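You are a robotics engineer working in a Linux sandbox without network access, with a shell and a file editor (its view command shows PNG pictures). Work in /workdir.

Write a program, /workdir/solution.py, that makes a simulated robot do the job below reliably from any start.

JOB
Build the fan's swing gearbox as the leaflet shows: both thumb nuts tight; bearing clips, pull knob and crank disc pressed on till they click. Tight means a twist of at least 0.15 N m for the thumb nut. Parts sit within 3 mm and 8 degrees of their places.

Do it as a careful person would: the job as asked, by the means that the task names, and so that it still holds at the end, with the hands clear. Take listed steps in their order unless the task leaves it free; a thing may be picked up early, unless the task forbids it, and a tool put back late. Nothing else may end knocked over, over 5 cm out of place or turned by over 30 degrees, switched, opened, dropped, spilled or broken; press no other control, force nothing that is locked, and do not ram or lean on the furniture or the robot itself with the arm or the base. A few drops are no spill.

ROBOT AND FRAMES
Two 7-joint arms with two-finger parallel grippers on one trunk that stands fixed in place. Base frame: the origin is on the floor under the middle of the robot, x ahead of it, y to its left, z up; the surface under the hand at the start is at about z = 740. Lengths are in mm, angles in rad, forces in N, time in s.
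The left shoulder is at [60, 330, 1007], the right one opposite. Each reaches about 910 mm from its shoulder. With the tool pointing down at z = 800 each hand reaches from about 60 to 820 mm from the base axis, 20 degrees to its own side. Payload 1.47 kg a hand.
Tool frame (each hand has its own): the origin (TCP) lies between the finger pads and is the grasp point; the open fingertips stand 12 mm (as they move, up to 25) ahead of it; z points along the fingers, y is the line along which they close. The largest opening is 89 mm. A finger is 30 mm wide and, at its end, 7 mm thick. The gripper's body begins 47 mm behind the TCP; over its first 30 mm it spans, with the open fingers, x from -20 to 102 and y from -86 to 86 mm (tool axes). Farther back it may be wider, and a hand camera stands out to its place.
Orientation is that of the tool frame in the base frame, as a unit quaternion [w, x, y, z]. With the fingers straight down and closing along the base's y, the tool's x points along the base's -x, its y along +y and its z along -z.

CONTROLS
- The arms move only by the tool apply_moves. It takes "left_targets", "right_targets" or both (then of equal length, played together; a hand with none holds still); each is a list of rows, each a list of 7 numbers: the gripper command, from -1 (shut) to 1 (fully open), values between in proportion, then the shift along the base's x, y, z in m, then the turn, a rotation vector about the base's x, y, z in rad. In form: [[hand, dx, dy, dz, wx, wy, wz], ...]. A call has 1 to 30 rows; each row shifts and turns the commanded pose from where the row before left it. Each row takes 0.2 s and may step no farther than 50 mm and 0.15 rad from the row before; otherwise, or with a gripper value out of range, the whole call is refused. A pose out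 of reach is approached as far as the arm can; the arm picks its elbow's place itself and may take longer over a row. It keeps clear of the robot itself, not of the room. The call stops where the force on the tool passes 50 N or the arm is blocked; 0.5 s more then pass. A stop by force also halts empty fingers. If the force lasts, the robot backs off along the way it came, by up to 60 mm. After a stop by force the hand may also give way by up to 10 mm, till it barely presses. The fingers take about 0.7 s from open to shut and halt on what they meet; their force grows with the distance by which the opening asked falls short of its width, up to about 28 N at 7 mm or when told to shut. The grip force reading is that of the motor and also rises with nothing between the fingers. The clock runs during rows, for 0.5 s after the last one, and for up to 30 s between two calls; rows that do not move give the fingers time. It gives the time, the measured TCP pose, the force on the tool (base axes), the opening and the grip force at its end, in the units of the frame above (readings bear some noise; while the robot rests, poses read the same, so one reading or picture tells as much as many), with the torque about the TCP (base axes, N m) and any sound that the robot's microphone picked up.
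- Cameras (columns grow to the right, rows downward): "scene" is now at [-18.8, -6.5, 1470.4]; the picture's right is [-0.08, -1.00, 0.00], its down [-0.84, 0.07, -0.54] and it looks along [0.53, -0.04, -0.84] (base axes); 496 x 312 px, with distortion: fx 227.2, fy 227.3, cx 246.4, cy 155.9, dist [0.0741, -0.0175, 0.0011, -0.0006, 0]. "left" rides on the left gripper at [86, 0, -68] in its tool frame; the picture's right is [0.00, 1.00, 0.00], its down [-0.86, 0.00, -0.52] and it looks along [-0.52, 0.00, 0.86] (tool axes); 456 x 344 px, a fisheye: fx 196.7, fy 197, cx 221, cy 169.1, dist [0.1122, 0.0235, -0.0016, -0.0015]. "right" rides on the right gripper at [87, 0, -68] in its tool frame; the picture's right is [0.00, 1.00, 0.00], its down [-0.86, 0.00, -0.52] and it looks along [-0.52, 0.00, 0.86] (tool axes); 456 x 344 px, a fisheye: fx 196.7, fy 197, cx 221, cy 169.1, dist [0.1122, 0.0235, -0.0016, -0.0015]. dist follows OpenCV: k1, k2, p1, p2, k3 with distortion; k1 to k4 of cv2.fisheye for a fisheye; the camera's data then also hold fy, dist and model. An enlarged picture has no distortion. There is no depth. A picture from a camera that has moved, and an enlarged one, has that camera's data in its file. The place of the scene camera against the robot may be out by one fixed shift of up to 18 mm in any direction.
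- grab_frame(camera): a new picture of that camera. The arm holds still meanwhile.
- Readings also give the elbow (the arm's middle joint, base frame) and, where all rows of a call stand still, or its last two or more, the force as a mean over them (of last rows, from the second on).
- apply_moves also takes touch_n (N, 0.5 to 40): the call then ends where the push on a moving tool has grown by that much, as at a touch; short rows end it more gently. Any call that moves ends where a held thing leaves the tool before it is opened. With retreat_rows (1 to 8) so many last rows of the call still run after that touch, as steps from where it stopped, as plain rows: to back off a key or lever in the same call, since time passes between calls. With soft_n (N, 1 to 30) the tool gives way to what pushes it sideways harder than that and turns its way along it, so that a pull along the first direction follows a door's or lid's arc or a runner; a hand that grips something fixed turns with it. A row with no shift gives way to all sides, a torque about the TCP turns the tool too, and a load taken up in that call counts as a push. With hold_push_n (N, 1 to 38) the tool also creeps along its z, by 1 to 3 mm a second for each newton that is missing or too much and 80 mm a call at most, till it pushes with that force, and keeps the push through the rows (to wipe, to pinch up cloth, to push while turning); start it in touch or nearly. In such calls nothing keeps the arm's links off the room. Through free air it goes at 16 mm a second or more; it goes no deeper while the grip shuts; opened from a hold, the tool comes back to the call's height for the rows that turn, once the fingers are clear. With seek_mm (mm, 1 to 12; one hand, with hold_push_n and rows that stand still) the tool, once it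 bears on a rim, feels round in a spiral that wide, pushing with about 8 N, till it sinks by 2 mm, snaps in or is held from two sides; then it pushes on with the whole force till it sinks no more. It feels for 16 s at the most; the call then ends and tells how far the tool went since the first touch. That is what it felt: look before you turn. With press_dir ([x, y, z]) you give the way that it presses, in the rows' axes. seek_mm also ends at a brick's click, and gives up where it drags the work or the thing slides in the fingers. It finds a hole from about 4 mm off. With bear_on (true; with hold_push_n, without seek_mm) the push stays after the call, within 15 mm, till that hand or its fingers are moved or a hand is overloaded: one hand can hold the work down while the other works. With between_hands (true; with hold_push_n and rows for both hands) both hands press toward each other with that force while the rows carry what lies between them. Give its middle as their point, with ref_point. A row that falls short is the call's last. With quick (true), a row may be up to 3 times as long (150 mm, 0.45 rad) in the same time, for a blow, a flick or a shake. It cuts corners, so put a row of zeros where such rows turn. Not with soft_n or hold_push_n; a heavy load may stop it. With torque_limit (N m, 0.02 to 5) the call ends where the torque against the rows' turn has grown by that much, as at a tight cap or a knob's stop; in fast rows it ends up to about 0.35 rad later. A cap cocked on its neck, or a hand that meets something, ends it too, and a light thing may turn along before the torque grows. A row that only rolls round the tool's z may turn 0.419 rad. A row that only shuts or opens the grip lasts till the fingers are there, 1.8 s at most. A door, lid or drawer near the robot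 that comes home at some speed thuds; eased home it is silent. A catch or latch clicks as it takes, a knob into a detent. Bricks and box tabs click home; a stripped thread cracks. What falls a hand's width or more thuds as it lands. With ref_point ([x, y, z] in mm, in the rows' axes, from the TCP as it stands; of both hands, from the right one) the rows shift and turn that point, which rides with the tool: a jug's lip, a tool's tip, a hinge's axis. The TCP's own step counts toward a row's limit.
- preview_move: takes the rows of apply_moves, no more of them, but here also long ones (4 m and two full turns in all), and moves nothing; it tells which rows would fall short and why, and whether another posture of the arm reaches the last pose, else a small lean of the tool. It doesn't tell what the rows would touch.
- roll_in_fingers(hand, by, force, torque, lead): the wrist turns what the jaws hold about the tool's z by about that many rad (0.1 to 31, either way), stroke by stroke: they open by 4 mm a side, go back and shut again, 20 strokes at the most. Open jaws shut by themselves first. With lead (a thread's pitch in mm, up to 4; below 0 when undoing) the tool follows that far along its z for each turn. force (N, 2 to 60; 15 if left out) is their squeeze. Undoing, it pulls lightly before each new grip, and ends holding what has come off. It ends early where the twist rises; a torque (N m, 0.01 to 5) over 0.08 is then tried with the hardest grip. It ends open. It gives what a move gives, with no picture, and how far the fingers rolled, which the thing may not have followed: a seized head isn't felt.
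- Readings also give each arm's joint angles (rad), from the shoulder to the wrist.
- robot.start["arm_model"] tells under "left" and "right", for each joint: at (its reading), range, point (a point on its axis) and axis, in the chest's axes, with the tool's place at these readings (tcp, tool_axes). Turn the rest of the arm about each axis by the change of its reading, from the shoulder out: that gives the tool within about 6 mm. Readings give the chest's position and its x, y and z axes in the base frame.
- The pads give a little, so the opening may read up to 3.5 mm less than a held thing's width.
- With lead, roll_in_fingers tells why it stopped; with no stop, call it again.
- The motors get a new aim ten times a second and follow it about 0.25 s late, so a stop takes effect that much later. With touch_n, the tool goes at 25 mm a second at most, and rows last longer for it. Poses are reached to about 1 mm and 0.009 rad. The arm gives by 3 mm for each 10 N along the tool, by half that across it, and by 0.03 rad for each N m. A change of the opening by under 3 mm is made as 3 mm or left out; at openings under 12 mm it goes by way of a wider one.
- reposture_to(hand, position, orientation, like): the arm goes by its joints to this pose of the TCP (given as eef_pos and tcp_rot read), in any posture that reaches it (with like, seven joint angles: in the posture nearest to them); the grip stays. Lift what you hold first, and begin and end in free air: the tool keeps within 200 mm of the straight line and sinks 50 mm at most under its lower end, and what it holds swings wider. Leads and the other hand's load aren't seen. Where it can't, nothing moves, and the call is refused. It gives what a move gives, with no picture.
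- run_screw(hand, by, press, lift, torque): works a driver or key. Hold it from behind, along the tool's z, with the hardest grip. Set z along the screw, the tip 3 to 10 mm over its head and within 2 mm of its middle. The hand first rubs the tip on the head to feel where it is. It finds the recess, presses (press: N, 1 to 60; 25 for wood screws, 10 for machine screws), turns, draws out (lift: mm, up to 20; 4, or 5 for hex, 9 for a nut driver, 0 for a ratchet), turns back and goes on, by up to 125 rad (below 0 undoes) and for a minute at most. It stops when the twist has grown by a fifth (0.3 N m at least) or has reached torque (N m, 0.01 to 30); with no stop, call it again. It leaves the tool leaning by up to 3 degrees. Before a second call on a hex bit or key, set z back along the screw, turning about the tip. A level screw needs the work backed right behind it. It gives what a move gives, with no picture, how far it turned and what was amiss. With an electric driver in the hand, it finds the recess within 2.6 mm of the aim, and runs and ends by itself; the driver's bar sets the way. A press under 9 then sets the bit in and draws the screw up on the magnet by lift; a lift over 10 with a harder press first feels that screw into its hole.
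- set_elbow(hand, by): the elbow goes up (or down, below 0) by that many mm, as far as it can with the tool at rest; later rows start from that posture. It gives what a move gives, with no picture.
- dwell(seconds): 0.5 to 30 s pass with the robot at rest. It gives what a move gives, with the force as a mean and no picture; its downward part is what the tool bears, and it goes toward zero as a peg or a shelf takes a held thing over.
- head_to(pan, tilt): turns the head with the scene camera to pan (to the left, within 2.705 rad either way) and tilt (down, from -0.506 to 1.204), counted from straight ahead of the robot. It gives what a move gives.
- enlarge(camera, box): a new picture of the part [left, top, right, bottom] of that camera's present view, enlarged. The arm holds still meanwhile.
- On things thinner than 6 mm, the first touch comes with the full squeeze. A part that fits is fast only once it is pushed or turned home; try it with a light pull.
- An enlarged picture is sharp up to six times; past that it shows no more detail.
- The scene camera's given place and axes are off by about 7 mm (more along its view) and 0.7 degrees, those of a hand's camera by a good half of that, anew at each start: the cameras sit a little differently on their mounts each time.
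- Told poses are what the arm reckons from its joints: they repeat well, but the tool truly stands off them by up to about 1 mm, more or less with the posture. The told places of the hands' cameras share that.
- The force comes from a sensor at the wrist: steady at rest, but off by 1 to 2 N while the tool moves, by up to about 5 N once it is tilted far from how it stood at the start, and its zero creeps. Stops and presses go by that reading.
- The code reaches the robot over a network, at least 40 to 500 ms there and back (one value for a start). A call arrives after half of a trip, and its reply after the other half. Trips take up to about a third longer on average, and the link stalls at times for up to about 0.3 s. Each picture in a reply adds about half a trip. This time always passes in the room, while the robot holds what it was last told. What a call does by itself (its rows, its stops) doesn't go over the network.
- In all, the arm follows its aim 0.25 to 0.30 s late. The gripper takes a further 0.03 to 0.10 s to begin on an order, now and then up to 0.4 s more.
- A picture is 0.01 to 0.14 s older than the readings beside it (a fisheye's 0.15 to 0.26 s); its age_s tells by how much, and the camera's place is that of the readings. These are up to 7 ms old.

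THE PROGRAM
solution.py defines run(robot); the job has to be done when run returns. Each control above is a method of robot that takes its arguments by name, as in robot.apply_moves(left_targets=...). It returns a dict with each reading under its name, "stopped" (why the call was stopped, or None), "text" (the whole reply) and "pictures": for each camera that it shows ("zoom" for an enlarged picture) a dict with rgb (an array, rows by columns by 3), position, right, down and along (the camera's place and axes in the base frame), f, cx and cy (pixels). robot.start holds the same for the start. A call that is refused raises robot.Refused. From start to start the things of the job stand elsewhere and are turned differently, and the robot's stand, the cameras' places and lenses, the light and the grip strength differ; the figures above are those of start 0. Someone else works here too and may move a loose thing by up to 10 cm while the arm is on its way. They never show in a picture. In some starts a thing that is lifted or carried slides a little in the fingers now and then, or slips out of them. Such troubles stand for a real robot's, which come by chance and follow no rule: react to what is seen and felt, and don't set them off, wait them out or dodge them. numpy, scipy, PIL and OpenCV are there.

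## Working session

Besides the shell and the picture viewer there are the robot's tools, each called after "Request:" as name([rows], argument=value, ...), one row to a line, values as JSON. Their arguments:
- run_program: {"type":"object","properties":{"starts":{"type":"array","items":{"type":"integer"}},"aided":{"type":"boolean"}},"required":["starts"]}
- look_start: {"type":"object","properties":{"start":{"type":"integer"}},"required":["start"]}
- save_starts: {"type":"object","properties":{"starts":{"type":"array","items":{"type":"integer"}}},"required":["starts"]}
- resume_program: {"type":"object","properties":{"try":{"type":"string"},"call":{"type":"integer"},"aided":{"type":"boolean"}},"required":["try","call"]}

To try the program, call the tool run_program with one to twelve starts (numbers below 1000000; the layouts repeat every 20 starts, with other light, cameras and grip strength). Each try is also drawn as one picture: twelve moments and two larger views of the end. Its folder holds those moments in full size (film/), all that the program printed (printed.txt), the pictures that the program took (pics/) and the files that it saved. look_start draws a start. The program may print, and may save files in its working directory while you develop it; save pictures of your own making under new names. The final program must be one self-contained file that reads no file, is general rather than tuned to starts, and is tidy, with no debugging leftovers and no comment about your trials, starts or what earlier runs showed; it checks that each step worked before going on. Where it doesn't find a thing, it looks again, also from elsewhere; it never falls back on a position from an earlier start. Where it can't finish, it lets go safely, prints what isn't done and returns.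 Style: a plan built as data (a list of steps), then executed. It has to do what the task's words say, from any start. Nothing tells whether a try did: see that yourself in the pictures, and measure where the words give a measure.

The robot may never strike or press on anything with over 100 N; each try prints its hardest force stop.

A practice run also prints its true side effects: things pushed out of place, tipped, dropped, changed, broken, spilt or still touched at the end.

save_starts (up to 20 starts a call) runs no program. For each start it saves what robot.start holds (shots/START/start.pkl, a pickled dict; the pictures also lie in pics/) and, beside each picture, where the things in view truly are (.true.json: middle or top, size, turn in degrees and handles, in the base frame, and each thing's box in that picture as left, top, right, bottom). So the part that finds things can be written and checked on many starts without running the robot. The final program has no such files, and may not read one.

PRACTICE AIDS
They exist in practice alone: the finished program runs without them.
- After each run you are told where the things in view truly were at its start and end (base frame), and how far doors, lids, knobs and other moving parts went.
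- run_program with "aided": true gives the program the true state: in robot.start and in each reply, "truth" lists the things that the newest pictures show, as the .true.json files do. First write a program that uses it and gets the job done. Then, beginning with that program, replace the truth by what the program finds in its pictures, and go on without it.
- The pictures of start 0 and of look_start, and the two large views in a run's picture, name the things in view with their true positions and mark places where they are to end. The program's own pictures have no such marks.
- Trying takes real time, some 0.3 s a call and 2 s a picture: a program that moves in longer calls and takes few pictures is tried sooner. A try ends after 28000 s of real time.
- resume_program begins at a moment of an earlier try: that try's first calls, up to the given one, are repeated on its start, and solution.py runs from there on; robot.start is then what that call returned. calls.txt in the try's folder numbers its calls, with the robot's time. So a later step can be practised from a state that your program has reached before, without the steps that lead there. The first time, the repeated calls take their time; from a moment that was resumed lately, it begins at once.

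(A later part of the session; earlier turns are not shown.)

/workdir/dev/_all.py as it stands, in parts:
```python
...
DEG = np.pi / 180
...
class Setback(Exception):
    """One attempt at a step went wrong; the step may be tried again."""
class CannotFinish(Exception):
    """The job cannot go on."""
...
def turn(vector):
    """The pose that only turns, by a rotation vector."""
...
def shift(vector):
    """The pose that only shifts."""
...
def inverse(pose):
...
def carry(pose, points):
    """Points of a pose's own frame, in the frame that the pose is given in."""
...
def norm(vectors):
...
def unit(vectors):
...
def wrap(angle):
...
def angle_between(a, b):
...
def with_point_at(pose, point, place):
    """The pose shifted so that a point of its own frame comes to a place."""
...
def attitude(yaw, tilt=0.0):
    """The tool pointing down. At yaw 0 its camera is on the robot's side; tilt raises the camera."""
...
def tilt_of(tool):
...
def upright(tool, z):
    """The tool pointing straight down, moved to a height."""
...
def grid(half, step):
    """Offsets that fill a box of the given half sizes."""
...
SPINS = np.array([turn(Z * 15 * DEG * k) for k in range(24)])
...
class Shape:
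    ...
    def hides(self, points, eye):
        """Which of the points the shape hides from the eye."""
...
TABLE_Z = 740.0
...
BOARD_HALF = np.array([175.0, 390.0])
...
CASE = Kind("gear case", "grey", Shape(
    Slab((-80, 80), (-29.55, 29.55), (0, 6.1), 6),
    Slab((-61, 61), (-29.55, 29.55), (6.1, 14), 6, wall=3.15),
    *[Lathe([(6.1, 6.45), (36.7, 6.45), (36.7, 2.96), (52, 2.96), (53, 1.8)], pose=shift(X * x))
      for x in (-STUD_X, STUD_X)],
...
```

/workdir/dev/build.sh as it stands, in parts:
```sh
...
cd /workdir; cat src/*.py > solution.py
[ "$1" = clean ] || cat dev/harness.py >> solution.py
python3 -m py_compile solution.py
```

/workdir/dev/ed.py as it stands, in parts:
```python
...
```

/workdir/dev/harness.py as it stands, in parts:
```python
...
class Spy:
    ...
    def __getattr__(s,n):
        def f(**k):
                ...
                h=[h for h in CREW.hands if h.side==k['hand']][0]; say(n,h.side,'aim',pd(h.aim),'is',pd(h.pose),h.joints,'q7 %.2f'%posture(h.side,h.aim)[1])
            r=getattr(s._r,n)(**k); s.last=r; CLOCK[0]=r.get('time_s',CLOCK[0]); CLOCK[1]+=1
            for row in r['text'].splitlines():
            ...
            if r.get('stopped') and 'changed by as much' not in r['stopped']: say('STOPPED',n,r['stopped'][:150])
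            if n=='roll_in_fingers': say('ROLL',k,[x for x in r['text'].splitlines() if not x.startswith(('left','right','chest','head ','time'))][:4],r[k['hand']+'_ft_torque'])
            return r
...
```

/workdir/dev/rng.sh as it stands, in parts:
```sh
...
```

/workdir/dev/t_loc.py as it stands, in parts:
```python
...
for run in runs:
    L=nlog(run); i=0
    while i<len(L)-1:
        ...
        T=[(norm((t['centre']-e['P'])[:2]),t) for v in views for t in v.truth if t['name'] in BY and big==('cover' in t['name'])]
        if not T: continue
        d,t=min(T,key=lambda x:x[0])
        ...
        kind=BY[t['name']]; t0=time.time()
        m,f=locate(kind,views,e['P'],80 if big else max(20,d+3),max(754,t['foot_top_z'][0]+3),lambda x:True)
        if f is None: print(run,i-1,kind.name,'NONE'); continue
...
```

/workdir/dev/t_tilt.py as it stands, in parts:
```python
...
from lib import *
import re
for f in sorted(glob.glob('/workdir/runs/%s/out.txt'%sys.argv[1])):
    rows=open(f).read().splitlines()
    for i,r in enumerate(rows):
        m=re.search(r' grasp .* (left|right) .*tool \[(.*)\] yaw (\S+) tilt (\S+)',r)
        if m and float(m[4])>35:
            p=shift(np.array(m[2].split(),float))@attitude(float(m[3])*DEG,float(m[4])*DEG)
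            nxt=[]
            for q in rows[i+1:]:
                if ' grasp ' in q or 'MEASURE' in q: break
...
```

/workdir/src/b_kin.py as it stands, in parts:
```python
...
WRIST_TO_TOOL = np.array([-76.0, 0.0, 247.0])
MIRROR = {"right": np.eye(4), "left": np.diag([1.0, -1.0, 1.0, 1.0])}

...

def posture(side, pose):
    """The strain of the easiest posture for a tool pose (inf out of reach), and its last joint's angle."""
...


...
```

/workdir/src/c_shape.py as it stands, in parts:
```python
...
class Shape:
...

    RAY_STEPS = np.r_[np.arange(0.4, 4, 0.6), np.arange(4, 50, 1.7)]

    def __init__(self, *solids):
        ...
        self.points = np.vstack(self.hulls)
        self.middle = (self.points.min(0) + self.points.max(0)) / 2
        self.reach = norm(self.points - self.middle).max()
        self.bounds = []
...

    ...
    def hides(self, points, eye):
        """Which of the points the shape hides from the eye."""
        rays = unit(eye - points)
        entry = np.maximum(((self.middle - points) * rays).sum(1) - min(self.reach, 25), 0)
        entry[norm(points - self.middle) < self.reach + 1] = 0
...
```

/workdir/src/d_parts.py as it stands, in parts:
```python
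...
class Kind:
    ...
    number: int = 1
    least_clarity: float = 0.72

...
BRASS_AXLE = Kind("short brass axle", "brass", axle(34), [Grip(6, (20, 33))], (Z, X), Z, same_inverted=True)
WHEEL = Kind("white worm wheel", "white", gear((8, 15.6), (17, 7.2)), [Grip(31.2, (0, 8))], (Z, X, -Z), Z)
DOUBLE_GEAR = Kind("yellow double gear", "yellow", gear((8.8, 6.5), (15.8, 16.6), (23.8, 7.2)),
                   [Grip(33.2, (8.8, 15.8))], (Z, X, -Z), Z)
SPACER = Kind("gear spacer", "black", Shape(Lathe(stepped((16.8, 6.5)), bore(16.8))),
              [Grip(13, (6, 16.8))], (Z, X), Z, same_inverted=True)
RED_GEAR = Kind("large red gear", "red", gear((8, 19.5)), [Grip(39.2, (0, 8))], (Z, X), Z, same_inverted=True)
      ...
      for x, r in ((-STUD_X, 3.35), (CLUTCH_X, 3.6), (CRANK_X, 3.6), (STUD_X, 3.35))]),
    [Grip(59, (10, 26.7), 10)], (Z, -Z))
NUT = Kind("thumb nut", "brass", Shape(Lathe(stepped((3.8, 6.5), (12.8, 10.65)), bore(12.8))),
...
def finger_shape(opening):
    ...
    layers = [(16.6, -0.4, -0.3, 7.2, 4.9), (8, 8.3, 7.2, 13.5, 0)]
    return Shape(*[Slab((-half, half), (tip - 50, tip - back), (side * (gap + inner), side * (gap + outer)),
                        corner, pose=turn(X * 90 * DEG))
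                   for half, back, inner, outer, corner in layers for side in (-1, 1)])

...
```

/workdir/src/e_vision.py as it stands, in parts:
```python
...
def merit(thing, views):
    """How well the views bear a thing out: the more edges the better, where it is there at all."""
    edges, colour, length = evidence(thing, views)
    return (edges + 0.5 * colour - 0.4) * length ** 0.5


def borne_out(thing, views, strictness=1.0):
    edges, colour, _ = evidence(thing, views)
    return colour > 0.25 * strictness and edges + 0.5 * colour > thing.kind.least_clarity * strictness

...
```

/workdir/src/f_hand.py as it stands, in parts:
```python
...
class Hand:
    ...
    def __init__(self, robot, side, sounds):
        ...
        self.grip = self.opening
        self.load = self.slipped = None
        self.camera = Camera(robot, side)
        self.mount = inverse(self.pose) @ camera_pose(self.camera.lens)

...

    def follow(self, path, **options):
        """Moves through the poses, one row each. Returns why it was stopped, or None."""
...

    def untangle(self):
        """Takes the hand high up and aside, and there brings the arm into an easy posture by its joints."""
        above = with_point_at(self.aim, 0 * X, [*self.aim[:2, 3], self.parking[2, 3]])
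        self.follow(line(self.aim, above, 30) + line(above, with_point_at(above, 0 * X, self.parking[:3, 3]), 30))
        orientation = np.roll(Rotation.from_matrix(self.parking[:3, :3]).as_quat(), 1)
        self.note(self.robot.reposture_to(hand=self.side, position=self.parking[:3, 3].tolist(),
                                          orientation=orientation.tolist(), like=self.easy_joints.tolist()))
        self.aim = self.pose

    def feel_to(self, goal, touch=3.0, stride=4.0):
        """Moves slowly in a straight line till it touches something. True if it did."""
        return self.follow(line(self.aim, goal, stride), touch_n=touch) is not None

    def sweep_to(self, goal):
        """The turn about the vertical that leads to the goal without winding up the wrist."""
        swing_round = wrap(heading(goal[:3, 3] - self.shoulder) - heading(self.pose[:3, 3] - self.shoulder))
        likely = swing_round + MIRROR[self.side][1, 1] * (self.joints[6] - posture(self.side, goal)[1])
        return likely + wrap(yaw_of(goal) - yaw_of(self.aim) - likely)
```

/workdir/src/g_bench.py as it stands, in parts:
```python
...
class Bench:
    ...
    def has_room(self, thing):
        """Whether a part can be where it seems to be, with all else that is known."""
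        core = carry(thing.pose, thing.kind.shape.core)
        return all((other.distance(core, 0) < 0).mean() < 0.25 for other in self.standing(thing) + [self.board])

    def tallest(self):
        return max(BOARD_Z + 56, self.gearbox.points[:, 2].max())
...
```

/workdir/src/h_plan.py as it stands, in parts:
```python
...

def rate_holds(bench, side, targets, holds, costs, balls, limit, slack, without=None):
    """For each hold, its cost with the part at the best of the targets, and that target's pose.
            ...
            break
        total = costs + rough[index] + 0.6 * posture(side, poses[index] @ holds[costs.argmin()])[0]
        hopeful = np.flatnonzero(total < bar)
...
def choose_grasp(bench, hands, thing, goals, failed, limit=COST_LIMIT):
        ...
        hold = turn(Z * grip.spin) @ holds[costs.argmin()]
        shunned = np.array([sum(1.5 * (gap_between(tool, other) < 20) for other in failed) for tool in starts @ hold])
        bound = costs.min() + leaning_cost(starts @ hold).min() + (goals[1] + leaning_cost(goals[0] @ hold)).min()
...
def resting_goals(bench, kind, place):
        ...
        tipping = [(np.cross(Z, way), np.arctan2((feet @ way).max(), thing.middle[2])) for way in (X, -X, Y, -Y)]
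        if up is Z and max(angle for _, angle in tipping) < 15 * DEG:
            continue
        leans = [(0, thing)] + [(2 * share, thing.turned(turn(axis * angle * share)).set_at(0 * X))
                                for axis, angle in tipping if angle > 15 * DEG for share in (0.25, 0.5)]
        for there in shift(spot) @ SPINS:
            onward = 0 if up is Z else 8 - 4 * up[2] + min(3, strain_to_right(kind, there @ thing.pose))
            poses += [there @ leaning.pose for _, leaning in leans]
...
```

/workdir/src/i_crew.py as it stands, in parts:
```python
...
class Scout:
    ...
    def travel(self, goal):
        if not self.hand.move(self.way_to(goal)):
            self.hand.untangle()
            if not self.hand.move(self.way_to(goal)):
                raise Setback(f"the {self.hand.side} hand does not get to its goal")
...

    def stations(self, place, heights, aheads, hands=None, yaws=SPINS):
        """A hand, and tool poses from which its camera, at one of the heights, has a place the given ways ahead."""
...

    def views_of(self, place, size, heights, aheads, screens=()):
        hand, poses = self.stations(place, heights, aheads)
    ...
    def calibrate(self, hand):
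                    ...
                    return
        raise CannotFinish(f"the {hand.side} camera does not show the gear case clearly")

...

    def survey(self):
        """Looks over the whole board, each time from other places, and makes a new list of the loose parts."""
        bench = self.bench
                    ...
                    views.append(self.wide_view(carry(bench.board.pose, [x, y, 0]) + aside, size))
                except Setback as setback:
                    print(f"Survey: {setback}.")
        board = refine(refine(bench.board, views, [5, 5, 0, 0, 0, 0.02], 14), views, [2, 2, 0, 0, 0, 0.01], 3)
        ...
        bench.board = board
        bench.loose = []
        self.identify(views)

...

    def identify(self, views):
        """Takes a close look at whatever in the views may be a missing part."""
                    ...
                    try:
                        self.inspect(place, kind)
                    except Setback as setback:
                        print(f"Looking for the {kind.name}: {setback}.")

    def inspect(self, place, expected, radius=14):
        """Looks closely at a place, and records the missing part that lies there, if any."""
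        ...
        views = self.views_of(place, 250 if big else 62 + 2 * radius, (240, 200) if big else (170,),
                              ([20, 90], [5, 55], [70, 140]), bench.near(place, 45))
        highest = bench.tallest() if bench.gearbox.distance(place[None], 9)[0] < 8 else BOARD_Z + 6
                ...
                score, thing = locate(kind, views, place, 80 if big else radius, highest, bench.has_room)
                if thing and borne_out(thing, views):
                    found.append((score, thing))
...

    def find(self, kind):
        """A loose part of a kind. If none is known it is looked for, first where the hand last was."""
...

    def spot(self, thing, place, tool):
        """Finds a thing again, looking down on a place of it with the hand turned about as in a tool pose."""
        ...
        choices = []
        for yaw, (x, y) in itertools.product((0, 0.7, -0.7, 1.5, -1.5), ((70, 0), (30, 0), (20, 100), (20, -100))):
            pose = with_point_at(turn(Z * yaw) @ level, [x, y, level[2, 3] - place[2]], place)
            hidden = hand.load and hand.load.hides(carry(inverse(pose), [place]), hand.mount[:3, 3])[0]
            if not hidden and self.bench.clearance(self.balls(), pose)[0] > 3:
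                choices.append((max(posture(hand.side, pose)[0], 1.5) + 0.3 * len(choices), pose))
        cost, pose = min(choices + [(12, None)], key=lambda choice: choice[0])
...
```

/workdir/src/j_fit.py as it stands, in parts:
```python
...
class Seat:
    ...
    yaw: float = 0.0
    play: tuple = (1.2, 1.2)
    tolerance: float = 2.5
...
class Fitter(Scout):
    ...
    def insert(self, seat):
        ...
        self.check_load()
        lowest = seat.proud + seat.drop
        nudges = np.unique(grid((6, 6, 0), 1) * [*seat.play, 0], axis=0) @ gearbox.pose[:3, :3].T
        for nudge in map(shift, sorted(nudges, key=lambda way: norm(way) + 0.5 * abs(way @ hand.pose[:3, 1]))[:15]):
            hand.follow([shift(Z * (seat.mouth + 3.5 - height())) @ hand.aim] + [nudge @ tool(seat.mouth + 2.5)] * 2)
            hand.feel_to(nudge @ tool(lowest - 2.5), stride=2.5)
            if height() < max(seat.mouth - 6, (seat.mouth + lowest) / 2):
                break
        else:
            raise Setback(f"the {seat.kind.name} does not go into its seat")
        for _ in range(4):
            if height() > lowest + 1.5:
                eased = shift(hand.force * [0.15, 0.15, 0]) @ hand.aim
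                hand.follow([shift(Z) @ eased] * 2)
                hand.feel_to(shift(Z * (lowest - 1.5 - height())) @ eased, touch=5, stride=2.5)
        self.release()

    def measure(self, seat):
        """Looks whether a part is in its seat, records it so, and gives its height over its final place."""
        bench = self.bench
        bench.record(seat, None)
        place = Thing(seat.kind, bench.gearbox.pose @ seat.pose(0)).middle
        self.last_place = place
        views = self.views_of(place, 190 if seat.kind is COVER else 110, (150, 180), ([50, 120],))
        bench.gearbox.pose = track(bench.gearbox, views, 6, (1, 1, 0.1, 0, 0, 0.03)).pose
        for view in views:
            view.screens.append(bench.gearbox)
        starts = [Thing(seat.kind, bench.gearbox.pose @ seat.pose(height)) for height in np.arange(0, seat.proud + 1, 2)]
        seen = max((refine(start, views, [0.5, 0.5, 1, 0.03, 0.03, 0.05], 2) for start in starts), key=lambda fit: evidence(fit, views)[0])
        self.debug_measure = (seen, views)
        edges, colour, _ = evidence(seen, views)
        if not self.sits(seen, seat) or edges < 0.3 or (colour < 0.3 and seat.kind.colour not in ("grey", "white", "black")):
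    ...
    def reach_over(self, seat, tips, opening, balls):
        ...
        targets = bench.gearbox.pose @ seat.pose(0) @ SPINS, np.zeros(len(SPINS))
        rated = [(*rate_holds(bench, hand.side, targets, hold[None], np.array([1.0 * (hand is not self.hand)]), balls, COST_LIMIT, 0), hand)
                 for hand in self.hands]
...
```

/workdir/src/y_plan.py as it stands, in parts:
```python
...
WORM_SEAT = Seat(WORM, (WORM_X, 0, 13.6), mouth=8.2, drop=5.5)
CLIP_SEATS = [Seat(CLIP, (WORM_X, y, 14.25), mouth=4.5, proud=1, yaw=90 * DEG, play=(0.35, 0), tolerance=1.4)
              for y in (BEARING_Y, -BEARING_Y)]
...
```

```bash
cd /workdir && python3 - <<'E'
exec(open('/workdir/dev/ed.py').read())
between('src/b_kin.py','def posture(side, pose):',None,'''def strains(pose):
    """For each of WRIST_ROLLS, how strained the arm is with its tool in a pose (inf where it cannot be)."""
    q7 = WRIST_ROLLS
    flipped = np.arange(len(q7)) >= len(q7) / 2
    hand = pose[:3, :3] @ about(2, np.pi - q7)
    reach = pose[:3, 3] - hand @ WRIST_TO_TOOL - SHOULDER
    a, b = norm(UPPER_ARM), norm(FOREARM)
    bend = (norm(reach) ** 2 - a * a - b * b) / (2 * a * b)
    q4 = np.arccos(np.clip(bend, -1, 1)) + angle_between(UPPER_ARM, FOREARM)
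    back4 = -(about(1, -q4) @ UPPER_ARM + FOREARM)
    back6 = -np.einsum("nij,ni->nj", hand, reach)
    sine = -back6[:, 1] / back4[:, 0]
    q5 = np.arcsin(np.clip(sine, -1, 1))
    q5 = wrap(np.where(flipped, np.pi - q5, q5))
    q6 = wrap(np.arctan2(np.cos(q5) * back4[:, 0], back4[:, 2]) - np.arctan2(back6[:, 0], back6[:, 2]))
    elbow = hand @ about(1, -q6) @ about(2, -q5) @ about(1, -q4) @ UPPER_ARM
    outward = unit(np.cross(reach, Z))
    swivel = np.arctan2((elbow * outward).sum(1), (elbow * np.cross(outward, unit(reach))).sum(1))
    slack = np.c_[q4 - 0.55, 3.159 - q4, q6 + 1.658, 3.054 - np.abs(q7)]
    near_head = np.maximum(elbow[:, 1] - 0.3 * elbow[:, 0] - 120, 0) / 25
    strain = 2 * swivel ** 2 + 0.15 * q5 ** 2 + 8 * np.square(np.maximum(0.45 - slack, 0)).sum(1) + near_head ** 2
    valid = ((np.abs(bend) < 1) & (np.abs(sine) < 1) & (slack.min(1) > 0.08)
             & (np.abs(swivel) < 0.8) & (np.abs(q5) < 2.4) & (reach[:, 2] + SHOULDER[2] > pose[2, 3] + 100))
    return np.where(valid, strain + (max(pose[1, 3] - 100, 0) / 100) ** 2, np.inf)


def posture(side, pose):
    """The strain of the easiest posture for a tool pose, and its last joint's angle.

    A tool that is tilted far was tilted higher up, and the wrist stays on the side where it was before.
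    """
    pose = MIRROR[side] @ pose @ MIRROR[side]
    strain = strains(pose)
    if tilt_of(pose) > 35 * DEG:
        above = shift(Z * 70) @ pose
        before = WRIST_ROLLS[strains(upright(above, above[2, 3])).argmin()]
        crossing = np.where((abs(before) > 0.65) & (WRIST_ROLLS * before > 0), 0, np.inf)
        strain = strain + crossing + (strains(above) + crossing).min()
    return strain.min(), WRIST_ROLLS[strain.argmin()]


''')
sub('src/b_kin.py','MIRROR = {','WRIST_ROLLS = np.tile(np.linspace(-2.9, 2.9, 150), 2)\nMIRROR = {')
# hides
between('src/c_shape.py','        rays = unit(eye - points)\n',None,'''        rays = unit(eye - points) + 1e-9
        crossings = (self.box[:, None] - points) / rays
        entry = np.maximum(crossings.min(0).max(1), 0)
        inside = crossings.max(0).min(1) - entry
        ray, step = np.nonzero(self.RAY_STEPS < inside[:, None])
        probes = points[ray] + rays[ray] * (entry[ray] + self.RAY_STEPS[step])[:, None]
        return np.bincount(ray[self.distance(probes, 0) < -0.06], minlength=len(points)) > 0


''')
sub('src/c_shape.py','np.arange(4, 50, 1.7)','np.arange(4, 150, 1.7)')
sub('src/c_shape.py','''        self.middle = (self.points.min(0) + self.points.max(0)) / 2
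''','''        self.box = np.array([self.points.min(0), self.points.max(0)])
        self.middle = self.box.mean(0)
''')
sub('src/d_parts.py','''    return Shape(*[Slab((-half, half), (tip - 50, tip - back), (side * (gap + inner), side * (gap + outer)),
                        corner, pose=turn(X * 90 * DEG))
                   for half, back, inner, outer, corner in layers for side in (-1, 1)])''','''    return Shape(Slab((-22, 24), (-55, 55), (-100, -44)),
                 *[Slab((-half, half), (tip - 50, tip - back), (side * (gap + inner), side * (gap + outer)),
                        corner, pose=turn(X * 90 * DEG))
                   for half, back, inner, outer, corner in layers for side in (-1, 1)])''')
sub('src/g_bench.py','.mean() < 0.25 for other','.mean() < 0.4 for other')
sub('src/d_parts.py','least_clarity: float = 0.72','least_clarity: float = 0.78')
sub('src/d_parts.py','[Grip(31.2, (0, 8))], (Z, X, -Z), Z)','\n             [Grip(31.2, (0, 8))], (Z, X, -Z), Z, least_clarity=0.72)')
sub('src/d_parts.py','(17, 7.2)), \n','(17, 7.2)),\n')
sub('src/d_parts.py','[Grip(13, (6, 16.8))], (Z, X), Z, same_inverted=True)','[Grip(13, (6, 16.8))], (Z, X), Z, same_inverted=True, least_clarity=0.95)')
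sub('src/d_parts.py','[Grip(59, (10, 26.7), 10)], (Z, -Z))','[Grip(59, (10, 26.7), 10)], (Z, -Z), least_clarity=0.95)')
sub('src/e_vision.py','''    edges, colour, _ = evidence(thing, views)
    return colour > 0.25 * strictness and edges + 0.5 * colour > thing.kind.least_clarity * strictness''','''    edges, colour, length = evidence(thing, views)
    return (length > 2 * thing.kind.shape.reach and colour > 0.25 * strictness
            and edges + 0.5 * colour > thing.kind.least_clarity * strictness)''')
E
python3 dev/t_tilt.py '02[345]*' | cut -c1-90; python3 dev/t_loc.py 0/1 '025*104' wheel; dev/rng.sh 025s104 0 1200 | grep "wheel" | cut -c1-170 | head -30
```

```text
024100 r [ 398. -108.] 143 60 [0.   1.23] [0.39 2.55] [0.63 2.74] elbow 0 repost 0
024100 l [504. 337.] 127 57 [ 0.   -0.95] [ 0.62 -2.47] [ 0.94 -2.71] elbow 0 repost 0
024103 l [419. 227.] -74 60 [0.   2.12] [0.14 2.63] [0.25 2.71] elbow 0 repost 0
024106 l [375. 232.] 101 52 [ 0.   -1.07] [ 0.42 -2.47] [ 0.68 -2.71] elbow 0 repost 0
024106 l [385. -31.] -155 60 [0.   1.27] [0.47 2.51] [0.86 2.67] elbow 0 repost 0
024111 l [501.  63.] -84 60 [0.   2.24] [0.54 2.63] [0.67 2.67] elbow 0 repost 0
024111 r [280. 117.] 16 60 [ 0.03 -2.32] [ 0.36 -2.47] [ 0.52 -2.51] elbow 0 repost 0
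024114 l [302. 220.] -137 37 [0.32 1.19] [0.84 2.28] [1.1  2.63] elbow 0 repost 0
024114 l [386. 197.] -73 57 [0.   2.24] [0.17 2.67] [0.34 2.74] elbow 0 repost 0
024114 l [505. 172.] 74 49 [ 0.  -1.5] [ 0.22 -2.36] [ 0.25 -2.51] elbow 0 repost 0
025100 r [ 397. -109.] 144 60 [0.   1.23] [0.4  2.55] [0.71 2.74] elbow 0 repost 0
025100 l [503. 337.] 127 60 [ 0.   -0.95] [ 0.64 -2.55] [ 1.05 -2.74] elbow 0 repost 0
025101 l [342. 216.] 124 60 [ 0.04 -0.6 ] [ inf -2.9] [ inf -2.9] elbow 8 repost 1
025101 l [342. 216.] 124 60 [ 0.04 -0.6 ] [ inf -2.9] [ inf -2.9] elbow 0 repost 0
025101 l [402.  31.] -136 60 [0.  1.5] [0.31 2.55] [0.81 2.71] elbow 0 repost 0
025101 l [297.  15.] -175 60 [0.   1.03] [0.54 2.59] [1.54 2.82] elbow 0 repost 0
025104 l [343. 145.] -174 60 [0.   0.68] [1.93 2.63] [2.53 2.9 ] elbow 0 repost 0
025104 l [601. 341.] 59 60 [ 0.   -2.12] [ 0.27 -2.43] [ 0.24 -2.47] elbow 0 repost 0
025104 l [324. 234.] -0 56 [ 0.25 -2.63] [ 0.8  -2.74] [ 0.89 -2.74] elbow 0 repost 0
025104 r [481. 164.] 168 60 [0.44 1.15] [2.5  2.24] [3.59 2.32] elbow 0 repost 0
025108 l [451. 358.] -100 60 [0.   1.34] [0.33 2.55] [0.46 2.67] elbow 0 repost 0
025112 r [414. -24.] 76 60 [0.   2.51] [2.27 2.9 ] [3.39 2.9 ] elbow 0 repost 0
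025113 r [585. 123.] 154 60 [0.07 1.15] [4.08 2.12] [11.92  2.2 ] elbow 0 repost 0
025117 l [561. 208.] -142 60 [0.   0.91] [0.67 2.47] [0.87 2.67] elbow 0 repost 0
025117 r [394. 209.] 162 60 [1.35 1.5 ] [19.18  2.28] [30.53  2.36] elbow 8 repost 1
025117 r [393. 209.] 161 60 [1.31 1.5 ] [15.86  2.28] [31.89  2.36] elbow 8 repost 1
025117 r [393. 209.] 161 60 [1.32 1.5 ] [15.89  2.28] [31.79  2.36] elbow 0 repost 0
025117 r [393. 209.] 161 60 [1.32 1.5 ] [15.88  2.28] [31.71  2.36] elbow 0 repost 0
025119 l [497. -49.] -139 60 [0.   1.42] [0.75 2.39] [1.35 2.51] elbow 0 repost 0
025119 l [480. -63.] -134 60 [0.   1.54] [1.34 2.43] [2.92 2.51] elbow 0 repost 0
5t104 39 white worm wheel d 3 [-0.2  0.5  0.9] lean 16/16 [  0.66   0.6  565.46] 11.3 1s 
5t104 124 white worm wheel d 2 [0.3 1.  4.5] lean 0/16 [  0.47   0.74 555.23] 10.4 1s BAD
5t104 188 white worm wheel d 5 [ 1.8  0.2 -7.3] lean 168/16 [  0.55   0.53 437.62] 7.4 1s BAD
5t104 194 white worm wheel d 7 [-0.  -0.1  0.6] lean 90/90 [  0.65   0.91 421.79] 13.8 1s 
 221 v37 locate white worm wheel at [673.6 -81.3 757.8] lean 81 yaw -130.9 err [361.6 -314.3 5.8] ev [0.32 0.52 384.43] merit 3.1 no 3.6s
 258 v39 locate white worm wheel at [312.4 234.1 756.5] lean 0 yaw -0.0 err [0.4 1.1 4.5] ev [0.48 0.66 564.34] merit 9.7 OK 2.7s
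 753 v124 locate white worm wheel at [312.3 234. 756.5] lean 0 yaw -63.5 err [0.3 1. 4.5] ev [0.47 0.73 553.09] merit 10.2 OK 1.8s
1104 v183 STEP put on the worm wheel real 1282 cpu 220
1104 v183 grasp white worm wheel 2.31 left w31 o45 pitch -0 tip [7.5 0. 2. ] tool [304.8 234.4 774.6] yaw 176 tilt 0 3.8s
1116 v184 track glance white worm wheel at [313.3 233. 756.5] lean 0 yaw -183.5 err [1.3 0. 4.5] ev [0.5 0.55 269.97] moved [0.95 -0.92 0. ]
1124 v185 track glance white worm wheel at [313.3 232.6 756.5] lean 0 yaw -183.5 err [1.3 -0.4 4.5] ev [0.31 0.12 268.3 ] moved [0.06 -0.39 0. ]
1124 v185 PRINT Trying to put on the worm wheel: the white worm wheel is not where it was.
1136 v188 locate white worm wheel at [313.8 233.2 744.8] lean 168 yaw -195.2 err [1.8 0.2 -7.2] ev [0.55 0.54 438.01] merit 7.5 OK 1.4s
1136 v188 grasp white worm wheel none 0.1s
1136 v188 grasp white worm wheel 12.22 left w31 o45 pitch -113 tip [7.7 0. -4.2] tool [324.2 234.4 769.4] yaw -0 tilt 56 1.5s
1150 v189 track glance white worm wheel at [313.8 232.7 744.9] lean 168 yaw 0.2 err [1.8 -0.3 -7.1] ev [0.54 0.54 232.88] moved [-0.01 -0.47 0. ]
1157 v190 track glance white worm wheel at [313.7 233.2 744.9] lean 168 yaw -0.1 err [1.7 0.2 -7.1] ev [0.49 0.61 224.6 ] moved [-0.18 0.5 0. ]
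1187 v194 locate white worm wheel at [495. 161. 763.6] lean 90 yaw -12.2 err [-0. -0. 0.6] ev [0.65 0.91 421.78] merit 13.8 OK 2.5s
1187 v194 grasp white worm wheel 5.81 right w31 o45 pitch -30 tip [-2.1 0. 1.6] tool [480.9 164. 778. ] yaw 168 tilt 60 1.8s
```

```bash
cd /workdir && python3 dev/show.py '025s104:38,39,123,124,187,188' 6 260 60 both
```

```text
(no output)
```

View /workdir/pics/m.png

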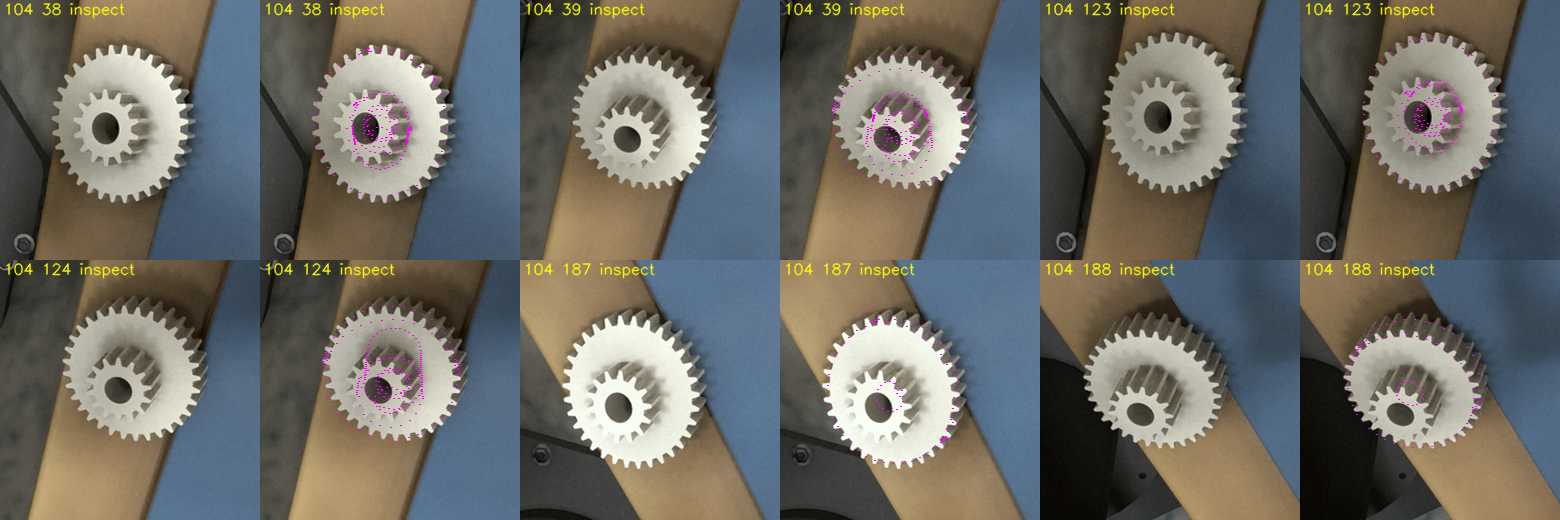

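```bash
cd /workdir && python3 - <<'E'
exec(open('/workdir/dev/ed.py').read())
between('src/g_bench.py','        core = carry(thing.pose, thing.kind.shape.core)\n','    def tallest','''        off_board = (np.abs(carry(inverse(self.board.pose), thing.middle)[:2]) > BOARD_HALF + 3).any()
        if thing.lowest < TABLE_Z - 3 or (off_board and thing.lowest > TABLE_Z + 4):
            return False
        core = carry(thing.pose, thing.kind.shape.core)
        return all((other.distance(core, 0) < 0).mean() < 0.4 for other in self.standing(thing) + [self.board])

''')
sub('dev/t_loc.py',"L=nlog(run); i=0","L=nlog(run); i=0; B=bench_of_run(run,L)")
sub('dev/t_loc.py',"lambda x:True","B.has_room")
open('dev/lib.py','a').write('''
import re
def bench_of_run(run,L):
    r=[x for x in open('/workdir/runs/%s/out.txt'%run) if 'SURVEY' in x][0]
    m=re.search(r'board \\[(.*?)\\] (\\S+) leaflet \\[(.*?)\\] (\\S+)',r)
    f=lambda k,a,b: Thing(k,shift(np.array(a.split(),float))@turn(Z*float(b)*DEG))
    board=f(BOARD,m[1],m[2])
    return Bench(board,f(LEAFLET,m[3],m[4]),Thing(CASE,board.pose@shift([35,0,0])@turn(-Z*np.pi/2)))
''')
E
(python3 dev/t_loc.py 0/2 '02[45]*' > /tmp/a.txt & python3 dev/t_loc.py 1/2 '02[45]*' > /tmp/b.txt; wait); cat /tmp/a.txt /tmp/b.txt | wc -l; grep -h "BAD\|NONE" /tmp/a.txt /tmp/b.txt; grep -h "t104.*wheel" /tmp/a.txt /tmp/b.txt
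```

```text
394
4t100 59 steel worm d 7 [10.2 -8.2  2.7] lean 34/0 [  0.35   0.32 353.22] 1.6 2s BAD
5t100 47 clutch sleeve d 2 [-0.3  1.  -1.5] lean 47/45 [  0.72   0.9  225.89] 9.9 1s BAD
5t100 283 bearing clip d 31 [-7.  28.   2.2] lean 92/0 [ 0.45  0.14 84.34] 0.9 8s BAD
5t100 334 bearing clip d 30 [ -1.2  29.  -14.2] lean 0/0 [  0.54   0.04 102.02] 1.6 8s BAD
025_start100 338 thumb nut NONE
5t100 340 thumb nut d 27 [ 2.4 10.1 -3.4] lean 90/0 [ 0.68  0.   18.16] 1.1 2s BAD
5t100 346 thumb nut d 10 [ 0.7  1.  -3.8] lean 54/0 [ 0.48  0.74 42.54] 2.5 1s BAD
5t100 348 pull knob d 25 [ 8.8  1.2 -2.7] lean 129/77 [ 0.55  0.63 61.66] 3.1 2s BAD
5t100 352 pull knob d 11 [-4.6 -4.   1.4] lean 90/77 [ 0.68  0.7  22.22] 2.8 1s BAD
5t100 358 thumb nut d 25 [ 0.   1.9 -3.2] lean 72/0 [ 0.6   0.34 40.71] 2.0 2s BAD
5t100 389 thumb nut d 21 [-16.2   9.9  -3.4] lean 90/0 [ 0.67  0.   22.96] 1.2 2s BAD
025_start100 391 thumb nut NONE
5t100 399 thumb nut d 11 [-0.1  0.6 -4.9] lean 51/0 [ 0.63  0.67 40.26] 3.1 1s BAD
5t100 401 pull knob d 21 [-6.5 -5.5  7.7] lean 83/77 [ 0.85  0.88 48.53] 5.3 2s BAD
5t104 39 white worm wheel d 3 [ 2.2  2.1 -1.3] lean 146/16 [  0.55   0.63 414.18] 8.1 1s BAD
5t104 124 white worm wheel d 2 [0.1 0.9 2. ] lean 12/16 [  0.51   0.64 578.89] 8.8 1s BAD
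5t104 188 white worm wheel d 5 [ 2.   1.5 -3.9] lean 153/16 [  0.51   0.61 412.28] 7.1 1s BAD
4t103 121 short brass axle d 2 [0.3 1.7 0. ] lean 0/6 [  0.66   0.75 101.81] 6.4 1s BAD
4t103 125 short brass axle d 2 [-2.7 -2.2 -0.1] lean 16/6 [ 0.77  0.81 91.48] 6.3 1s BAD
4t114 57 long steel axle d 0 [ 1.4 -2.1  0.8] lean 6/0 [  0.66   0.47 117.25] 4.6 1s BAD
025_start101 212 steel worm NONE
5t101 226 steel worm d 6 [22.1 18.6 11.1] lean 59/0 [  0.33   0.46 121.71] 1.5 1s BAD
025_start101 228 bearing clip NONE
025_start101 243 long steel axle NONE
5t101 282 crank disc d 2 [ 0.3 -0.2 -8.1] lean 180/0 [ 0.72  0.87 40.52] 4.6 8s BAD
025_start101 286 thumb nut NONE
025_start101 304 thumb nut NONE
5t108 41 crank disc d 4 [ 3.7  0.4 -7.3] lean 147/31 [  0.73   0.77 432.09] 12.6 12s BAD
5t104 39 white worm wheel d 3 [ 2.2  2.1 -1.3] lean 146/16 [  0.55   0.63 414.18] 8.1 1s BAD
5t104 124 white worm wheel d 2 [0.1 0.9 2. ] lean 12/16 [  0.51   0.64 578.89] 8.8 1s BAD
5t104 188 white worm wheel d 5 [ 2.   1.5 -3.9] lean 153/16 [  0.51   0.61 412.28] 7.1 1s BAD
5t104 194 white worm wheel d 7 [-0.  -0.1  0.6] lean 90/90 [  0.65   0.91 421.79] 13.8 1s 
```

```bash
cd /workdir && python3 - <<'E'
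exec(open('/workdir/dev/ed.py').read())
between('src/e_vision.py','    best = 0, None\n    level =','def track(','''    fits = [(0, None)]

    def try_from(starts):
        for start in starts:
            free = squared_up(refine(start, views, [3, 3, 3, 0.2, 0.2, 0.2], 3 * kind.grain))
            ways = [*settled(free, views), *settled(start, views)]
            fits.extend((odds * merit(fit, views), fit) for odds, fit in ways if possible(fit))
        fits.sort(key=lambda pair: -pair[0])

    level = (TABLE_Z + highest) / 2
    small = kind.shape.reach < 40
    for leaning, again in ((False, False), (False, True), (True, False))[:2 + small]:
        centre, span = (fits[0][1].middle, radius / 2) if again and fits[0][1] else (place, radius)
        offsets = grid((span, span, highest - level + 2), 1.2 * kind.grain)
        poses = [Thing(kind, stance).set_at(np.r_[centre[:2], level]).pose for stance in stances(kind, leaning)]
        ranked = [thing for _, thing in search(kind, views, poses, offsets, kind.grain)]
        try_from([*itertools.islice(filter(possible, ranked), 4)]
                 + [thing for thing in ranked if thing.pose[2, 2] > 0.8][:2])
    for _ in range(2 * small if fits[0][1] else 0):
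        best = fits[0][1]
        turned = [best.turned(turn(way * 0.2)) for way in (X, -X, Y, -Y)]
        turned += [best.turned(turn(way * np.pi)) for way in best.pose[:3, :2].T]
        ranked = search(kind, views, [thing.pose for thing in turned], grid((7, 7, 9), kind.grain), kind.grain)
        try_from(thing for _, thing in ranked)
        if norm(fits[0][1].middle - best.middle) < 0.5:
            break
    return fits[0]


''')
E
cat > /tmp/sel.py <<'E'
import sys
s=open('/workdir/dev/t_loc.py').read()
s=s.replace("        if not T: continue","        if not T or e['load']: continue")
open('/workdir/dev/t_loc.py','w').write(s)
E
python3 /tmp/sel.py; (python3 dev/t_loc.py 0/2 '02[45]*' > /tmp/a.txt & python3 dev/t_loc.py 1/2 '02[45]*' > /tmp/b.txt; wait); cat /tmp/a.txt /tmp/b.txt | wc -l; grep -h "BAD\|NONE" /tmp/a.txt /tmp/b.txt; grep -h "t104.*wheel" /tmp/a.txt /tmp/b.txt
```

```text
Still running in the background as job /tmp/bash_jobs.1000/d8b6e97e7d8d (pid 5939).
```

```bash
cd /workdir && python3 - <<'E'
exec(open('/workdir/dev/ed.py').read())
between('src/f_hand.py','    def untangle(self):','    def feel_to','''    def untangle(self):
        """Takes the hand high over the table, and there brings the arm into an easy posture by its joints."""
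        place = self.parking[:3, 3] * [1, 0.5, 1] + Z * 40
        level = upright(self.aim, self.aim[2, 3] + 30)
        above = upright(self.aim, place[2])
        self.follow(line(self.aim, level, 30) + line(level, above, 30) + line(above, with_point_at(above, 0 * X, place), 30))
        orientation = np.roll(Rotation.from_matrix(self.parking[:3, :3]).as_quat(), 1)
        self.note(self.robot.reposture_to(hand=self.side, position=place.tolist(),
                                          orientation=orientation.tolist(), like=self.easy_joints.tolist()))
        self.aim = self.pose

    def strain(self, pose):
        """How hard a tool pose is for the arm; the more so over or under one that it did not get to."""
        near = [gap_between(shift(Z * (missed[2, 3] - pose[2, 3])) @ pose, missed) < 25 for missed in self.missed]
        return posture(self.side, pose)[0] + 8 * sum(near)

''')
sub('src/f_hand.py','        self.load = self.slipped = None\n','        self.load = self.slipped = None\n        self.missed = []\n')
sub('src/f_hand.py','    def sweep_to(self, goal):','''    def feel_round(self, width):
        """Bears down lightly and feels round till the load sinks."""
        self.follow([self.aim] * 2, hold_push_n=5, seek_mm=width, press_dir=[0, 0, -1])
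        self.aim = self.pose

    def sweep_to(self, goal):''')
sub('src/h_plan.py','def rate_holds(bench, side,','def rate_holds(bench, hand,')
sub('src/h_plan.py','0.6 * posture(side, poses[index] @ holds[costs.argmin()])[0]','0.6 * hand.strain(poses[index] @ holds[costs.argmin()])')
s=open('src/h_plan.py').read().replace('rate_holds(bench, hand.side,','rate_holds(bench, hand,').replace('sum(1.5 * (gap_between','sum(2.5 * (gap_between'); open('src/h_plan.py','w').write(s)
sub('src/j_fit.py','rate_holds(bench, hand.side,','rate_holds(bench, hand,')
sub('src/h_plan.py','''        if up is Z and max(angle for _, angle in tipping) < 15 * DEG:
            continue
''','''        unsteady = max(angle for _, angle in tipping) < 15 * DEG
''')
sub('src/h_plan.py','onward = 0 if up is Z else','onward = 15 * unsteady if up is Z else')
sub('src/i_crew.py','''            if not self.hand.move(self.way_to(goal)):
''','''            if not self.hand.move(self.way_to(goal)):
                self.hand.missed.append(goal)
''')
between('src/i_crew.py','    def stations(','    def views_of','''    def stations(self, place, heights, aheads):
        """A hand, and tool poses from which its camera, at one of the heights, has a place the given ways ahead."""
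        found, rank = [], 0
        for aside, height, ways in itertools.product((0, 0.7, -0.7), heights, aheads):
            for hand in [self.hand] if self.hand.load else self.hands:
                seen = hand.mount[:3, 3] + [[-way, aside * height, height] for way in ways]
                balls = self.balls() if hand is self.hand else hand_balls(round(hand.opening))
                for spin in () if hand.load_hides(seen) else SPINS:
                    poses = [with_point_at(spin @ attitude(0), point, place) for point in seen]
                    cost = max(map(hand.strain, poses))
                    if cost < 4 and self.bench.clearance(balls, np.array(poses), limit=15).min() > 10:
                        cost += 0.3 * rank + 0.3 * abs(hand.sweep_to(poses[0])) + (hand is not self.hand)
                        found.append((cost, hand, poses))
            if found and min(cost for cost, _, _ in found) < 1.2 + 0.3 * rank:
                break
            rank += bool(found)
        if not found:
            raise Setback("a place is out of the cameras' reach")
        return min(found, key=lambda choice: choice[0])[1:]

''')
sub('src/f_hand.py','    def follow(self, path','''    def load_hides(self, points):
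        """Whether the load is in the way of the camera's sight of points in the tool's frame."""
        return self.load and self.load.hides(points, self.mount[:3, 3]).any()

    def follow(self, path''')
sub('src/i_crew.py','''            hidden = hand.load and hand.load.hides(carry(inverse(pose), [place]), hand.mount[:3, 3])[0]
            if not hidden and self.bench.clearance(self.balls(), pose)[0] > 3:
                choices.append((max(posture(hand.side, pose)[0], 1.5) + 0.3 * len(choices), pose))''','''            if not hand.load_hides(carry(inverse(pose), [place])) and self.bench.clearance(self.balls(), pose)[0] > 3:
                choices.append((max(hand.strain(pose), 1.5) + 0.3 * len(choices), pose))''')
sub('src/i_crew.py','((70, 0), (30, 0), (20, 100), (20, -100))','((70, 0), (30, 0), (20, 115), (20, -115))')
sub('src/i_crew.py','''    def survey(self):
''','''    def survey(self, strictness=1.0):
''')
sub('src/i_crew.py','''        bench.loose = []
        self.identify(views)''','''        bench.loose = []
        self.identify(views, strictness)''')
sub('src/i_crew.py','def identify(self, views):','def identify(self, views, strictness=1.0):')
sub('src/i_crew.py','''                        self.inspect(place, kind)
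''','''                        self.inspect(place, kind, strictness=strictness)
''')
sub('src/i_crew.py','def inspect(self, place, expected, radius=14):','def inspect(self, place, expected, radius=14, strictness=1.0):')
sub('src/i_crew.py','if thing and borne_out(thing, views):','if thing and borne_out(thing, views, strictness):')
sub('src/i_crew.py','([20, 90], [5, 55], [70, 140])','([20, 90], [5, 55], [70, 140], [120, 190])[:3 + big]')
between('src/i_crew.py','    def find(self, kind):','    def spot(','''    def searches(self, kind):
        """Looks for a part ever more widely, and pauses after each look."""
        yield
        if self.last_place is not None:
            yield self.inspect(self.last_place, kind, 22)
            yield self.review(self.last_place)
        yield self.survey()
        for x in (-54, -18, 18, 54):
            yield self.inspect(carry(self.bench.gearbox.pose, [x, 0, 20]), kind, 26, 0.9)
        for strictness in (0.9, 0.8):
            yield self.survey(strictness)

    def find(self, kind):
        """The nearest loose part of a kind."""
        for _ in self.searches(kind):
            known = [thing for thing in self.bench.loose if thing.kind is kind]
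            if known:
                return min(known, key=lambda thing: norm(thing.middle - self.hand.pose[:3, 3]))
        raise CannotFinish(f"the {kind.name} is nowhere in sight")

''')
between('src/j_fit.py','        lowest = seat.proud + seat.drop\n','    def measure','''        lowest = seat.proud + seat.drop
        entered = max(seat.mouth - 6, (seat.mouth + lowest) / 2)
        nudges = np.unique(grid((4, 4, 0), 1) * [*seat.play, 0], axis=0) @ gearbox.pose[:3, :3].T
        for nudge in map(shift, sorted(nudges, key=lambda way: norm(way) + 0.5 * abs(way @ hand.pose[:3, 1]))[:9]):
            clear = shift(Z * max(seat.mouth + 3.5 - height(), 0)) @ hand.aim
            hand.follow([clear] + line(clear, nudge @ tool(seat.mouth + 2.5), 5) + [nudge @ tool(seat.mouth + 2.5)])
            hand.feel_to(nudge @ tool(lowest - 2.5), stride=2.5)
            if height() > entered:
                self.rub(seat)
                hand.feel_to(shift(Z * (lowest - 2.5 - height())) @ hand.aim, stride=2.5)
            if height() < entered:
                break
        else:
            raise Setback(f"the {seat.kind.name} does not go into its seat")
        for _ in range(4):
            if height() > lowest + 1.5:
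                eased = shift(hand.force * [0.15, 0.15, 0]) @ hand.aim
                hand.follow([shift(Z) @ eased] * 2)
                hand.feel_to(shift(Z * (lowest - 1.5 - height())) @ eased, touch=5, stride=2.5)
        self.release()

    def rub(self, seat):
        """Moves the load round on the rim that it has met, bearing down lightly."""
        hand = self.hand
        angles = np.arange(1, 25) * np.pi / 6
        ways = np.c_[np.cos(angles), np.sin(angles), 0 * angles] * ramp(angles, -2, 7)[:, None] * [*seat.play, 0]
        pressed = shift(-Z * 1.5) @ hand.aim
        hand.follow([pressed] + [shift(way) @ pressed for way in ways @ self.bench.gearbox.pose[:3, :3].T] + [pressed])

''')
sub('src/j_fit.py','play: tuple = (1.2, 1.2)','play: tuple = (1.8, 1.8)')
sub('src/y_plan.py','play=(0.35, 0)','play=(1.3, 0)')
between('src/z_run.py','        except Setback as setback:\n            print(f"Trying','    raise Cannot','''        except (Setback, fitter.robot.Refused) as setback:
            print(f"Trying to {step.words}: {setback}.")
''')
sub('dev/harness.py','''            r=getattr(s._r,n)(**k); s.last=r''','''            if time.time()-T0>LIMIT: raise RuntimeError('dev time limit')
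            r=getattr(s._r,n)(**k); s.last=r''')
sub('dev/harness.py',"            if n=='roll_in_fingers'","            if 'seek_mm' in k: say('SEEK',[x[:260] for x in r['text'].splitlines() if not x.startswith(('left','right','chest','head ','time'))][:3])\n            if n=='roll_in_fingers'")
sub('dev/harness.py','#EXTRA','''import os,re
LIMIT=3300
say('cwd',os.getcwd())
#EXTRA''')
E
cat dev/mk.sh; sleep 200; cat /tmp/bash_jobs.1000/d8b6e97e7d8d/stdout; ls runs/025_start100; head -5 runs/025_start100/calls.txt
```

```text
#!/bin/bash
# experiment builder: dev/mk.sh test.py
cd /workdir; cat src/a_base.py dev/b_kin_old.py dev/x0.py dev/x1.py "$1" > solution.py
371
5t100 47 clutch sleeve d 2 [-0.3  1.  -1.5] lean 47/45 [  0.73   0.9  225.62] 9.9 1s BAD
5t104 39 white worm wheel d 3 [ 2.2  2.1 -1.3] lean 146/16 [  0.55   0.63 414.18] 8.1 1s BAD
5t112 146 long steel axle d 1 [ 0.5 -2.4  1.4] lean 5/0 [  0.85   0.61 121.96] 7.1 2s BAD
4t103 121 short brass axle d 2 [0.3 1.7 0. ] lean 0/6 [  0.66   0.75 101.8 ] 6.4 1s BAD
4t114 57 long steel axle d 0 [ 1.4 -2.1  0.8] lean 6/0 [  0.66   0.47 117.25] 4.6 1s BAD
5t108 37 yellow double gear d 3 [ 0.8 -1.   1.4] lean 0/0 [  0.67   0.82 581.27] 15.1 2s BAD
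5t108 41 crank disc d 4 [ 3.7  0.4 -7.2] lean 147/31 [  0.73   0.77 432.17] 12.6 13s BAD
5t104 39 white worm wheel d 3 [ 2.2  2.1 -1.3] lean 146/16 [  0.55   0.63 414.18] 8.1 1s BAD
5t104 124 white worm wheel d 2 [-0.2  0.5  1. ] lean 15/16 [  0.65   0.63 571.43] 11.6 2s 
5t104 188 white worm wheel d 5 [-0.4  0.4  0.5] lean 14/16 [  0.64   0.52 557.5 ] 10.1 2s 
5t104 194 white worm wheel d 7 [-0.  -0.1  0.6] lean 90/90 [  0.65   0.91 421.79] 13.8 2s 
calls.txt
film
film.png
log.pkl
out.txt
pics
printed.txt
solution.py
1 6.6 s apply_moves
2 8.8 s apply_moves
3 9.8 s apply_moves
4 10.8 s apply_moves
5 17.6 s apply_moves
```

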